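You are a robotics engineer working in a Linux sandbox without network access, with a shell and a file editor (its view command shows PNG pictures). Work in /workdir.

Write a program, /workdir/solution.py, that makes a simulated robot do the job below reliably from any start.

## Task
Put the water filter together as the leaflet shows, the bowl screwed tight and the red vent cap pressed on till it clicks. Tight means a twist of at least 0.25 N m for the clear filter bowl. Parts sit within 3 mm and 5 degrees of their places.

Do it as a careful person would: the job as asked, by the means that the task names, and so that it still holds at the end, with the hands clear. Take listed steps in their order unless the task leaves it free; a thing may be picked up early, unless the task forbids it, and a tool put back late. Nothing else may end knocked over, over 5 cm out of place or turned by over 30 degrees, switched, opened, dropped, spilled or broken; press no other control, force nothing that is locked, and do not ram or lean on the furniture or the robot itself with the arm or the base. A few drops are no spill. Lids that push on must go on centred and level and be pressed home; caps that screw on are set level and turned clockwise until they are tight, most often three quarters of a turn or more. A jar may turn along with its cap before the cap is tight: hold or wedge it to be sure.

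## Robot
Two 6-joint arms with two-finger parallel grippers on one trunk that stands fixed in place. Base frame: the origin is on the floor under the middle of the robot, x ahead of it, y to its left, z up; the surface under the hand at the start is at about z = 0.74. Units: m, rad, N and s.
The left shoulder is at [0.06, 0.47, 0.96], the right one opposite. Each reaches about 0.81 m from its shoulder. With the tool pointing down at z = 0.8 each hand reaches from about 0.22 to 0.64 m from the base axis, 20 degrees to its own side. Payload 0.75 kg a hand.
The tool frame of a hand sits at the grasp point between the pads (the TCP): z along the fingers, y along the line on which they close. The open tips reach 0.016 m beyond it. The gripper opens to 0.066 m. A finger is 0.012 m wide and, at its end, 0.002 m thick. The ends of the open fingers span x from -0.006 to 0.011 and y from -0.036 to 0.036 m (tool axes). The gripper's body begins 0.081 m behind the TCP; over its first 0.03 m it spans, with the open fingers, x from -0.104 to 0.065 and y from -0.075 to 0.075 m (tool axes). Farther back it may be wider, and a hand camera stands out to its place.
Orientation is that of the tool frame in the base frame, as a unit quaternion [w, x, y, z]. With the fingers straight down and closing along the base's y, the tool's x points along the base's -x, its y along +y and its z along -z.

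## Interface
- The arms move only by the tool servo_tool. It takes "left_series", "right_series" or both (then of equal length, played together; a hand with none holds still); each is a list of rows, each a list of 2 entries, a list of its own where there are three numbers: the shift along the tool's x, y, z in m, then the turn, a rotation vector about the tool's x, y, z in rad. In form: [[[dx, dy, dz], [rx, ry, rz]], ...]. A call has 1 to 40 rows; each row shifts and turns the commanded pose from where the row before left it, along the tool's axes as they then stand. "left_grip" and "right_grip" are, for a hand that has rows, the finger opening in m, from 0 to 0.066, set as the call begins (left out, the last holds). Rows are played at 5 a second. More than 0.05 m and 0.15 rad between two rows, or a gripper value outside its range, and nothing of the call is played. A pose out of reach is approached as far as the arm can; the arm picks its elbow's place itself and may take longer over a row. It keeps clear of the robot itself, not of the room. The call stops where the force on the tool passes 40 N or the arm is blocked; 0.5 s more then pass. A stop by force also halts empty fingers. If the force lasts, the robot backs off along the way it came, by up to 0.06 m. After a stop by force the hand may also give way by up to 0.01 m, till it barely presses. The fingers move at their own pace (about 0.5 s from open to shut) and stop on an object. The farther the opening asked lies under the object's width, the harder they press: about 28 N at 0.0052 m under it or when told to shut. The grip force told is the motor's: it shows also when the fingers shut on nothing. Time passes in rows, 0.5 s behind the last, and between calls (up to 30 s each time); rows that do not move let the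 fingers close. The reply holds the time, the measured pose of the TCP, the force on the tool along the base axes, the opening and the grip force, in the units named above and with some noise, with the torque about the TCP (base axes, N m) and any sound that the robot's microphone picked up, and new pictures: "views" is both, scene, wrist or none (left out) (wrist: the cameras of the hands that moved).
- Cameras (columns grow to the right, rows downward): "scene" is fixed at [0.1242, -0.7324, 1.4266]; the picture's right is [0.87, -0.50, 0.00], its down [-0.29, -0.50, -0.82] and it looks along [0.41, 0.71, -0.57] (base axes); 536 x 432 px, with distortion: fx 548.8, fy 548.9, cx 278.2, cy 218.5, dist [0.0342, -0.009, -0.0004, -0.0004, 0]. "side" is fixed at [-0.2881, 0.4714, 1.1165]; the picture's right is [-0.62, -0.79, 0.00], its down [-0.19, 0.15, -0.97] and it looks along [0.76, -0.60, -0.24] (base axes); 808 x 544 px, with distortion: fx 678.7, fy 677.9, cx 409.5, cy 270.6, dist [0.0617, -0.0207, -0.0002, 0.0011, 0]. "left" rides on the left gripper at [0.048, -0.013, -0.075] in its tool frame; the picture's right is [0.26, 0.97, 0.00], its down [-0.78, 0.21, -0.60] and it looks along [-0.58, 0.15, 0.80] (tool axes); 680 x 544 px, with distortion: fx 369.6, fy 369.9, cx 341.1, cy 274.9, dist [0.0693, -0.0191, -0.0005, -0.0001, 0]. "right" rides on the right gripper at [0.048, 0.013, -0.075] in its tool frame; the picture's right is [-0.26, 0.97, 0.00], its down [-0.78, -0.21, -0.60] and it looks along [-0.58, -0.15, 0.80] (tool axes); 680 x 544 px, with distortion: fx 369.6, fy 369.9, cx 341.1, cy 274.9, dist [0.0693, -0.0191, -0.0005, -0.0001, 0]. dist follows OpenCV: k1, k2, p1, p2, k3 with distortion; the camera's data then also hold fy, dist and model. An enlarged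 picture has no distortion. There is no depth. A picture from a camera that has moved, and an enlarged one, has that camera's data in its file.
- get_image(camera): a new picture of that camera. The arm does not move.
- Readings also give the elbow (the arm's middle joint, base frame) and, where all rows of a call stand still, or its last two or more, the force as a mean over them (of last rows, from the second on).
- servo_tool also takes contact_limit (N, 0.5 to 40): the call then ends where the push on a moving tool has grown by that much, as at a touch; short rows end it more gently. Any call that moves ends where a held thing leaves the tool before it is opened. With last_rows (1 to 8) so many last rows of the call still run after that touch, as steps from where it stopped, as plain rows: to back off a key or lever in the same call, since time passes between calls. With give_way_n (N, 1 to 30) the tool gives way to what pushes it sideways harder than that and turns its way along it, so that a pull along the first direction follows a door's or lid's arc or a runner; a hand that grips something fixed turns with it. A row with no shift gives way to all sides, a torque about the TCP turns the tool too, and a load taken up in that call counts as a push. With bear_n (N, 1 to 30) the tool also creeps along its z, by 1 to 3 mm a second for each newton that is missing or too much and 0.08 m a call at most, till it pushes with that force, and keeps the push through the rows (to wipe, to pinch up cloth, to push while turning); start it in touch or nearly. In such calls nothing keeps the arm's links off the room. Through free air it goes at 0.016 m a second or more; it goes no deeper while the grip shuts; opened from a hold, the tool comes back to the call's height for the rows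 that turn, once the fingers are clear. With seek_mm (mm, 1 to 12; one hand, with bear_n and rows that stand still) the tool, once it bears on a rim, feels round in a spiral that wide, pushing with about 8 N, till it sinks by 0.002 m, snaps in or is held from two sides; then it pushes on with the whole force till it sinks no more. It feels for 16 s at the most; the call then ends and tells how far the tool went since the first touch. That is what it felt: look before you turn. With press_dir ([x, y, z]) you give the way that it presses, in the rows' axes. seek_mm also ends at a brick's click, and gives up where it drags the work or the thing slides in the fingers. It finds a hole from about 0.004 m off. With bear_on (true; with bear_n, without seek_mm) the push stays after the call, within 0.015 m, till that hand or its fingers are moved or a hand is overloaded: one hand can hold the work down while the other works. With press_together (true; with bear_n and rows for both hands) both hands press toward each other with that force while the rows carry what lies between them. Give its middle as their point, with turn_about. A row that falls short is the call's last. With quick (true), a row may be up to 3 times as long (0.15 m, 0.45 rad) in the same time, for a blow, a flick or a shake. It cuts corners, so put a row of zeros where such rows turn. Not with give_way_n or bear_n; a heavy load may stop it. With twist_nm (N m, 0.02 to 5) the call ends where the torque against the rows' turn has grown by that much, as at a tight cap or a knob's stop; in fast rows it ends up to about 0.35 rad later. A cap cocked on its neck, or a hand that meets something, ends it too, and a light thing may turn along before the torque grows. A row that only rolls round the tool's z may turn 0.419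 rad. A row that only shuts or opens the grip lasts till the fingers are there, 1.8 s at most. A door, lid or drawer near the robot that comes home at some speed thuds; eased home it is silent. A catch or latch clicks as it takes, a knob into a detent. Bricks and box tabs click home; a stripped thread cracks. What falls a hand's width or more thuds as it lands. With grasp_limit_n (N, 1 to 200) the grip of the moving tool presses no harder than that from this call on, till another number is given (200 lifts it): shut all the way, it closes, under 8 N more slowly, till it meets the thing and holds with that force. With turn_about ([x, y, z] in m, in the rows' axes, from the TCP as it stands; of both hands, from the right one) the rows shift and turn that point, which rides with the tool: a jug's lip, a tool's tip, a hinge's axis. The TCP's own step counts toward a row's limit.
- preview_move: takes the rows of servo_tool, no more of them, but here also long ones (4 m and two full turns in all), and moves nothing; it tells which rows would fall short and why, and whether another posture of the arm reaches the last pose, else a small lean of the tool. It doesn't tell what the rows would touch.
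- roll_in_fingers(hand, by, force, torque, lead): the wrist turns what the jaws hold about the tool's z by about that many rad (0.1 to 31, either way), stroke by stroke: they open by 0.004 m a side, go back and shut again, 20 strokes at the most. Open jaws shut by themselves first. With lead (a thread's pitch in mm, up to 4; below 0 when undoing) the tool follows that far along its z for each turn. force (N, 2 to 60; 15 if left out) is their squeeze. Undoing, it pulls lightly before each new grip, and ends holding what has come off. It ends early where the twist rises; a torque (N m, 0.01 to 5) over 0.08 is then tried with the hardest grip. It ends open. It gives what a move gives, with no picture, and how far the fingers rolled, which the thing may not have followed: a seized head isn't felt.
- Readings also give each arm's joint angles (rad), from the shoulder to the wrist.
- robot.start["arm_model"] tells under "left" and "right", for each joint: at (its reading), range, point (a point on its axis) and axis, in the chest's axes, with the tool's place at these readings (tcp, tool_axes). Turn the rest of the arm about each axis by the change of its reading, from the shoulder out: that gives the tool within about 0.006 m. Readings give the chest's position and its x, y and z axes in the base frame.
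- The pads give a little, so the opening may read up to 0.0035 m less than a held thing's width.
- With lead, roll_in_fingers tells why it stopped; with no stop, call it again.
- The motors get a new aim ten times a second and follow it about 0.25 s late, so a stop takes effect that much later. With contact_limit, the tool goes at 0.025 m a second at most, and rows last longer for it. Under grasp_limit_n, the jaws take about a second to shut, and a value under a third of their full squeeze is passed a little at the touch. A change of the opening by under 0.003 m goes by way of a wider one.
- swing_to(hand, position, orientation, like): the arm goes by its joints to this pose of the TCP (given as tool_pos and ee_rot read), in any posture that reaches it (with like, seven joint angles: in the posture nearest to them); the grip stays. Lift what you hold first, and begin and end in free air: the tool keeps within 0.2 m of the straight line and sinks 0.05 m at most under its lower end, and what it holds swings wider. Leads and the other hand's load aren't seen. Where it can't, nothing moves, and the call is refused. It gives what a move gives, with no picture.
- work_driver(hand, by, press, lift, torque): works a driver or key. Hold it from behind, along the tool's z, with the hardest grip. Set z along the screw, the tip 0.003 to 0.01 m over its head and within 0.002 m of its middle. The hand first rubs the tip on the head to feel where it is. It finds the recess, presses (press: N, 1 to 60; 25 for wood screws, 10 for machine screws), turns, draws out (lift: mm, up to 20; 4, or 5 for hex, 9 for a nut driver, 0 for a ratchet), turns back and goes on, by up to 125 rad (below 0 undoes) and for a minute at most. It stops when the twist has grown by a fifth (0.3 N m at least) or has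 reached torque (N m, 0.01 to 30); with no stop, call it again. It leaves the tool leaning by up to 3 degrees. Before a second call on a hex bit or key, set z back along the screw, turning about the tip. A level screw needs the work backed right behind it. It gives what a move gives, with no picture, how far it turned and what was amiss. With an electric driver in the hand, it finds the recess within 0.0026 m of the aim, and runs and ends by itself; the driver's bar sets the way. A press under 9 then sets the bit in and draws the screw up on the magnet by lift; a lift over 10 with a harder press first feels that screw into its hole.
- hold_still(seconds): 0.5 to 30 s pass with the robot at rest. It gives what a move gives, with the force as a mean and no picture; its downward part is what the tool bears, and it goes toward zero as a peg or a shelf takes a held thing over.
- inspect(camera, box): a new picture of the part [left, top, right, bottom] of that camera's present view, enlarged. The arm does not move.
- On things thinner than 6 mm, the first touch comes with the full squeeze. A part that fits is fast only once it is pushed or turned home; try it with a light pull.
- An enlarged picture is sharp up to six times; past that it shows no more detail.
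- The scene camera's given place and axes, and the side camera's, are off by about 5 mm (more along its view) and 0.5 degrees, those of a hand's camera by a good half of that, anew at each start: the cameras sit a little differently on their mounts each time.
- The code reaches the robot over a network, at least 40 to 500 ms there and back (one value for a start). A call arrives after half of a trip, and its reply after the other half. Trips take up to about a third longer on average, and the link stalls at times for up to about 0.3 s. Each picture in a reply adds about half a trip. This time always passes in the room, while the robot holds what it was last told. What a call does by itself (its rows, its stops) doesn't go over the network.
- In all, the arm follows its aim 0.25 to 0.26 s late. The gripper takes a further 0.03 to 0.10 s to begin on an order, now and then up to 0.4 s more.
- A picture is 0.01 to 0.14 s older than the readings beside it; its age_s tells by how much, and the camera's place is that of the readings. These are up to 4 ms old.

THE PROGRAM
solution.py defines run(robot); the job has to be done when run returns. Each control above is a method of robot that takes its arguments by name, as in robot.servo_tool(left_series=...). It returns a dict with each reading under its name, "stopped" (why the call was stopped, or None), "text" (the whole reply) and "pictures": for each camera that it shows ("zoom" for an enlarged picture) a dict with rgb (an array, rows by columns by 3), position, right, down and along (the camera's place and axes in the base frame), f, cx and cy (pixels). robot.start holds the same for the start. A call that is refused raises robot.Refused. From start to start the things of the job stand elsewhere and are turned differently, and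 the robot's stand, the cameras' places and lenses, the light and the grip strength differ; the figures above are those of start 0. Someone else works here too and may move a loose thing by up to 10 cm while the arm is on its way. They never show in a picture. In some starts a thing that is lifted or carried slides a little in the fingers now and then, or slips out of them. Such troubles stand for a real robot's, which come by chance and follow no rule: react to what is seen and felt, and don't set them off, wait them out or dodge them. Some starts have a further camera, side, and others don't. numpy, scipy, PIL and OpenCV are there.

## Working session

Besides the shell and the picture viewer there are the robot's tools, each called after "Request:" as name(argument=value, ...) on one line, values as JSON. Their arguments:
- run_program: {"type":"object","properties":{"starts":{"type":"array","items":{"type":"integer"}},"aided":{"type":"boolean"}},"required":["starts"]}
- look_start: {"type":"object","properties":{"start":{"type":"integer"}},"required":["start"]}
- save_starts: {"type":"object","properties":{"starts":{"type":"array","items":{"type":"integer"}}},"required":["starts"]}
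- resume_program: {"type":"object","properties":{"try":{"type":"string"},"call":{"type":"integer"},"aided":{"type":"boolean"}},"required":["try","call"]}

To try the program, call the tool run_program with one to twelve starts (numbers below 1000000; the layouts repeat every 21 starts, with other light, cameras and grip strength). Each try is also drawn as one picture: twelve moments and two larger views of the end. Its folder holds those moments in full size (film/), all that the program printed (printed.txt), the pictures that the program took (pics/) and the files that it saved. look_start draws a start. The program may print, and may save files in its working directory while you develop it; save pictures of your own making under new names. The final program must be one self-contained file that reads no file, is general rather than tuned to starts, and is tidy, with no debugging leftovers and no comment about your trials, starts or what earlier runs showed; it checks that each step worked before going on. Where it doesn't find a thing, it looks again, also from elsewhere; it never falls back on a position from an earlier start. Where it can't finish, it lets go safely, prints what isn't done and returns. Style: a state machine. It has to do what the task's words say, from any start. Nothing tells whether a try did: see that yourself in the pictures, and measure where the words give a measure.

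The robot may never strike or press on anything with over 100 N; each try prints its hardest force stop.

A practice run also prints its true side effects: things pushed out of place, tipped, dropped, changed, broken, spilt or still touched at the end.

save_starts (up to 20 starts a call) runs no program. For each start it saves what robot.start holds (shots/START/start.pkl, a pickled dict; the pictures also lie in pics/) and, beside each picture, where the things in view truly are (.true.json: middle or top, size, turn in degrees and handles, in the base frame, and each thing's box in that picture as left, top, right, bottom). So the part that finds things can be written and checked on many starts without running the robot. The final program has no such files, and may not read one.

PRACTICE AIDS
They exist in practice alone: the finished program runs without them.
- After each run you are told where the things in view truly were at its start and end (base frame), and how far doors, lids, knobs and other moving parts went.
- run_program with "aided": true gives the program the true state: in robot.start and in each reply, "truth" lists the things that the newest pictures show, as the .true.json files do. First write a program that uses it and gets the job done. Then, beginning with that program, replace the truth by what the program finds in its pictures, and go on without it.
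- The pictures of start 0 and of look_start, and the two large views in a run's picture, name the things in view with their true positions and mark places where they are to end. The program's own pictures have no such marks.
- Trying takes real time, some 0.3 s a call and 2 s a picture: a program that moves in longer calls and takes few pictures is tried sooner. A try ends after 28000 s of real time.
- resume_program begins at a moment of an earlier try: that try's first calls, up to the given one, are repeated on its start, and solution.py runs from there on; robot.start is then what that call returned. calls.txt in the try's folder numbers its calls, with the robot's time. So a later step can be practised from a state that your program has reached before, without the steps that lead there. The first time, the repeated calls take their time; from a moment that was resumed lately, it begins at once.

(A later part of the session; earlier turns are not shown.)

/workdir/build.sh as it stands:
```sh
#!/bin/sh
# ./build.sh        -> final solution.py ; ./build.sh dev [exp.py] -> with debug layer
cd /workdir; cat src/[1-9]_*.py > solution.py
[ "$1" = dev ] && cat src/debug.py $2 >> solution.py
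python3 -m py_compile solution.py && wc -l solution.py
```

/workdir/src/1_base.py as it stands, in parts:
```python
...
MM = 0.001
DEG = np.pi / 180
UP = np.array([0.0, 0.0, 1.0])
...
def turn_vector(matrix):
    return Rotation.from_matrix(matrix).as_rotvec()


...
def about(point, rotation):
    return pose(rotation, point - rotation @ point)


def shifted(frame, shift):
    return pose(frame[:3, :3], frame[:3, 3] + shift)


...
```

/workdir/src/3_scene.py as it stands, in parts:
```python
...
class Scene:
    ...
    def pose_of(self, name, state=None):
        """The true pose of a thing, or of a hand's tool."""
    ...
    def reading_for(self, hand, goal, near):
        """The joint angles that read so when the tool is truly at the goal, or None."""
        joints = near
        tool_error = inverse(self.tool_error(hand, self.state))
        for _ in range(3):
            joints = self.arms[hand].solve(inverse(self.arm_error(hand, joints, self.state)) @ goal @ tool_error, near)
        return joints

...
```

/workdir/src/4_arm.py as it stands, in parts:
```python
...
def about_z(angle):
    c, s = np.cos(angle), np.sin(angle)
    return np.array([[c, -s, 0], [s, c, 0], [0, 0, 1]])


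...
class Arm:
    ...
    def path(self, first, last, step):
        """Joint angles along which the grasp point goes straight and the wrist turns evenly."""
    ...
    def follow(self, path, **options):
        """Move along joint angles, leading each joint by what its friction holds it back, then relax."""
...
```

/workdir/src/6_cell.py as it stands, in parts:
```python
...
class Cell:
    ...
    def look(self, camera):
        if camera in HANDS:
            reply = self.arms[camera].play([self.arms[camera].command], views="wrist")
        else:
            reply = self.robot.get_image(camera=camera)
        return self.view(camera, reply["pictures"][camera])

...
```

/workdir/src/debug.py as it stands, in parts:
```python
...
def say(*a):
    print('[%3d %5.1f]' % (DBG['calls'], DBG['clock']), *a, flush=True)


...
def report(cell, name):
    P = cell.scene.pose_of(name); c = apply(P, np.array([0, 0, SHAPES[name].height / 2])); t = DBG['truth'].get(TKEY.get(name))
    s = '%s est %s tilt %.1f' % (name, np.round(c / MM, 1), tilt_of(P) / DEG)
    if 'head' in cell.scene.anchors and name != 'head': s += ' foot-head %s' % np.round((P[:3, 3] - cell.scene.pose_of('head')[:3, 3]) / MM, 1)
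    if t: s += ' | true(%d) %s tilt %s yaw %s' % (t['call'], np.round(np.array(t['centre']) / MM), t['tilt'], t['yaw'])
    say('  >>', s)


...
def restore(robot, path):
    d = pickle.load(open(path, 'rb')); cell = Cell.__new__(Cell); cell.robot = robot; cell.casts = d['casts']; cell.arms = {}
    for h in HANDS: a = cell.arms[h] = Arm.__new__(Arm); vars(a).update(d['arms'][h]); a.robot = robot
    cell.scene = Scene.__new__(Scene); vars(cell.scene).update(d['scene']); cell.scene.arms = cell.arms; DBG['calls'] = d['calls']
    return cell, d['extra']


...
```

View /workdir/tmp/a.png

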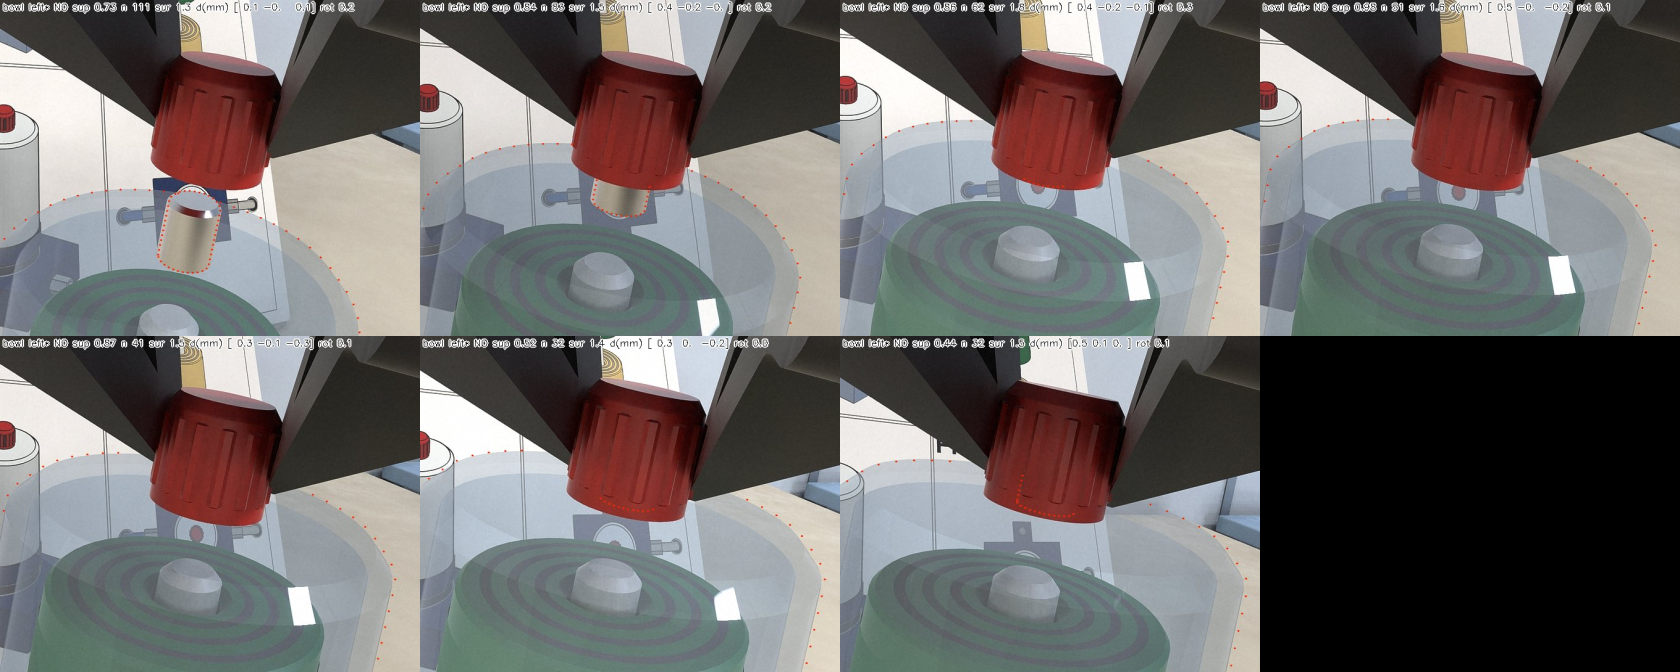

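```bash
cd /workdir
cat > e8.py <<'E'


def experiment(robot):
    cell, extra = restore(robot, '/workdir/runs/015_start1/keep_tight.pkl')
    scene, hand, name = cell.scene, 'right', 'bowl'; arm = cell.arms[hand]
    axis = lambda: scene.pose_of('head')[:3, 3]
    def stroke(angle, sink=0.0, step=2 * DEG, **kw):
        start = scene.pose_of(hand); path = [arm.joints]; n = int(abs(angle) / step) + 1
        for k in range(1, n + 1):
            goal = shifted(about(axis(), about_z(angle * k / n)) @ start, -sink * min(1, 3 * k / n) * UP)
            path.append(scene.reading_for(hand, goal, path[-1]))
        r = arm.follow(path[1:], **kw); T = scene.pose_of(hand)
        say('stroke', kw, round(angle / DEG), 'went', np.round(turn_vector(T[:3, :3] @ start[:3, :3].T) / DEG, 1), 'err', np.round((T[:3, 3] - goal[:3, 3]) / MM, 1), 'F', arm.force, 'M', arm.torque, 'op', arm.opening)
    for t in (.5, .65, .8, 1.0, 1.3, 1.7, 2.2):
        arm.follow([arm.joints]); say('relaxed', arm.torque)
        stroke(-25 * DEG, twist_nm=t); cell.look(hand); report(cell, name)
E
cat e0.py e8.py > tmp/e.py; ./build.sh dev tmp/e.py
```

```text
1515 solution.py
```

Request:
resume_program(try="015_start1", call=305, aided=true)

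```text
start 1: the program ran to its end; ended at 788 s after 21 calls; force stops 3, the hardest at 40 N; side effects: filter bowl is still touched; picture: runs/020_start1/film.png
truly, at the start (base frame, m): black seal ring middle [0.425, -0.067, 0.744], turned 76.0 degrees; yellow softener cartridge middle [0.362, -0.223, 0.764], turned 169.0 degrees; green carbon cartridge middle [0.48, 0.314, 0.756], turned 60.0 degrees; clear filter bowl middle [0.584, -0.244, 0.799], turned -175.0 degrees; red vent cap middle [0.516, 0.242, 0.748], turned 163.0 degrees
truly, at the end (base frame, m): black seal ring middle [0.52, -0.05, 0.774], turned 45.0 degrees; yellow softener cartridge middle [0.521, -0.049, 0.817], turned -158.0 degrees; green carbon cartridge middle [0.52, -0.05, 0.857], turned 31.0 degrees; clear filter bowl middle [0.52, -0.05, 0.838], turned -152.0 degrees; red vent cap middle [0.516, 0.242, 0.748], turned 163.0 degrees; leaflet middle [0.76, -0.049, 0.873], turned -94.0 degrees
-0.2 -0.6 -1.2] err [-1.2  0.5 -0.3] F [-9.6 -4.6 -0.5] M [ 0.06 -0.75 -0.56] op 0.058
[314 762.0]   >> bowl est [516.9 -49.2 838.1] tilt 3.4 foot-head [ 3.8  2.8 38.9] | true(314) [520. -50. 838.] tilt 0 yaw -150.0
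[315 764.0] relaxed [ 0.41 -0.3  -0.29]
[316 767.0]    !! servo_tool stopped in row 7 (right hand): the force on the tool passed its limit at 40 N (the readings are from after the stop); the commanded pose is now the measured one ['stopped in row 7 (right hand): the force on the tool passed its limit at 40 N (the readings are from after the stop); the commanded pose is now the measured one']
[316 767.0] stroke {'twist_nm': 1.0} -25 went [-0.1 -1.8 -7.7] err [ 0.4  3.1 -0.6] F [-2.4 -1.  -0.1] M [-0.08  0.08  0.07] op 0.0569
[317 768.1]   >> bowl est [518.4 -46.2 837.8] tilt 4.9 foot-head [ 6.9  4.9 38.8] | true(317) [520. -50. 838.] tilt 0 yaw -150.0
[318 770.0] relaxed [ 0.43 -0.19 -0.09]
[319 773.6]    !! servo_tool stopped in row 8 (right hand): the force on the tool passed its limit at 40 N (the readings are from after the stop); the commanded pose is now the measured one ['stopped in row 8 (right hand): the force on the tool passed its limit at 40 N (the readings are from after the stop); the commanded pose is now the measured one']
[319 773.6] stroke {'twist_nm': 1.3} -25 went [  0.3  -1.3 -10.2] err [ 0.8  5.4 -0.5] F [1.1 3.  0.5] M [ 0.06 -0.67 -0.55] op 0.0554
[320 774.7]   >> bowl est [521.5 -41.9 837.3] tilt 6.2 foot-head [11.2  8.3 38.4] | true(320) [520. -50. 838.] tilt 0 yaw -151.0
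[321 776.7] relaxed [ 0.48 -0.44 -0.23]
[322 778.7]    !! servo_tool stopped in row 4 (right hand): the force on the tool passed its limit at 40 N (the readings are from after the stop); the commanded pose is now the measured one ['stopped in row 4 (right hand): the force on the tool passed its limit at 40 N (the readings are from after the stop); the commanded pose is now the measured one']
[322 778.7] stroke {'twist_nm': 1.7} -25 went [ 0.1 -0.4 -5.4] err [-1.4  3.8 -0.2] F [-0.3  0.4 -0.1] M [-0.2   0.58  0.18] op 0.0547
[323 779.9]   >> bowl est [523.9 -40.9 837.3] tilt 6.5 foot-head [13.8  8.8 38.4] | true(323) [520. -50. 838.] tilt 0 yaw -152.0
[324 781.8] relaxed [ 0.52 -0.55 -0.07]
[325 786.7] stroke {'twist_nm': 2.2} -25 went [  0.3  -0.7 -23.8] err [2.  1.2 3.1] F [ 14.1  12.5 -11.6] M [-0.16  0.24  0.07] op 0.0536
[326 787.9]   >> bowl est [529.5 -43.7 840.5] tilt 6.8 foot-head [18.9  3.7 41.7] | true(326) [520. -50. 838.] tilt 0 yaw -152.0
```

```bash
cd /workdir && cut -c1-190 runs/020_start1/printed.txt
```

```text
[306 750.4] relaxed [ 0.37 -0.13 -0.26]
[307 751.8]    !! servo_tool stopped in row 3 (right hand): the torque grew by the amount asked; the commanded pose is now the measured one ['stopped in row 3 (right hand): the torque grew b
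[307 751.8] stroke {'twist_nm': 0.5} -25 went [-0.2 -0.7 -0.4] err [-1.3 -0.4  0.2] F [-11.2  -6.   -0.3] M [ 0.12 -0.59 -0.4 ] op 0.0576
[308 752.9]   >> bowl est [516.9 -49.9 837.9] tilt 3.0 foot-head [ 2.9  3.  38.7] | true(308) [520. -50. 838.] tilt 0 yaw -150.0
[309 754.9] relaxed [0.31 0.24 0.12]
[310 756.3]    !! servo_tool stopped in row 3 (right hand): the torque grew by the amount asked; the commanded pose is now the measured one ['stopped in row 3 (right hand): the torque grew b
[310 756.3] stroke {'twist_nm': 0.65} -25 went [-0.1 -0.4 -0.6] err [-1.2 -0.2  0.1] F [-11.6  -6.6  -0.1] M [-0.07 -0.73 -0.48] op 0.058
[311 757.4]   >> bowl est [516.9 -49.8 838.2] tilt 3.2 foot-head [ 3.3  2.9 39. ] | true(311) [520. -50. 838.] tilt 0 yaw -150.0
[312 759.4] relaxed [ 0.41  0.   -0.06]
[313 760.9]    !! servo_tool stopped in row 3 (right hand): the torque grew by the amount asked; the commanded pose is now the measured one ['stopped in row 3 (right hand): the torque grew b
[313 760.9] stroke {'twist_nm': 0.8} -25 went [-0.2 -0.6 -1.2] err [-1.2  0.5 -0.3] F [-9.6 -4.6 -0.5] M [ 0.06 -0.75 -0.56] op 0.058
[314 762.0]   >> bowl est [516.9 -49.2 838.1] tilt 3.4 foot-head [ 3.8  2.8 38.9] | true(314) [520. -50. 838.] tilt 0 yaw -150.0
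[315 764.0] relaxed [ 0.41 -0.3  -0.29]
[316 767.0]    !! servo_tool stopped in row 7 (right hand): the force on the tool passed its limit at 40 N (the readings are from after the stop); the commanded pose is now the measured one 
[316 767.0] stroke {'twist_nm': 1.0} -25 went [-0.1 -1.8 -7.7] err [ 0.4  3.1 -0.6] F [-2.4 -1.  -0.1] M [-0.08  0.08  0.07] op 0.0569
[317 768.1]   >> bowl est [518.4 -46.2 837.8] tilt 4.9 foot-head [ 6.9  4.9 38.8] | true(317) [520. -50. 838.] tilt 0 yaw -150.0
[318 770.0] relaxed [ 0.43 -0.19 -0.09]
[319 773.6]    !! servo_tool stopped in row 8 (right hand): the force on the tool passed its limit at 40 N (the readings are from after the stop); the commanded pose is now the measured one 
[319 773.6] stroke {'twist_nm': 1.3} -25 went [  0.3  -1.3 -10.2] err [ 0.8  5.4 -0.5] F [1.1 3.  0.5] M [ 0.06 -0.67 -0.55] op 0.0554
[320 774.7]   >> bowl est [521.5 -41.9 837.3] tilt 6.2 foot-head [11.2  8.3 38.4] | true(320) [520. -50. 838.] tilt 0 yaw -151.0
[321 776.7] relaxed [ 0.48 -0.44 -0.23]
[322 778.7]    !! servo_tool stopped in row 4 (right hand): the force on the tool passed its limit at 40 N (the readings are from after the stop); the commanded pose is now the measured one 
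[322 778.7] stroke {'twist_nm': 1.7} -25 went [ 0.1 -0.4 -5.4] err [-1.4  3.8 -0.2] F [-0.3  0.4 -0.1] M [-0.2   0.58  0.18] op 0.0547
[323 779.9]   >> bowl est [523.9 -40.9 837.3] tilt 6.5 foot-head [13.8  8.8 38.4] | true(323) [520. -50. 838.] tilt 0 yaw -152.0
[324 781.8] relaxed [ 0.52 -0.55 -0.07]
[325 786.7] stroke {'twist_nm': 2.2} -25 went [  0.3  -0.7 -23.8] err [2.  1.2 3.1] F [ 14.1  12.5 -11.6] M [-0.16  0.24  0.07] op 0.0536
[326 787.9]   >> bowl est [529.5 -43.7 840.5] tilt 6.8 foot-head [18.9  3.7 41.7] | true(326) [520. -50. 838.] tilt 0 yaw -152.0
```

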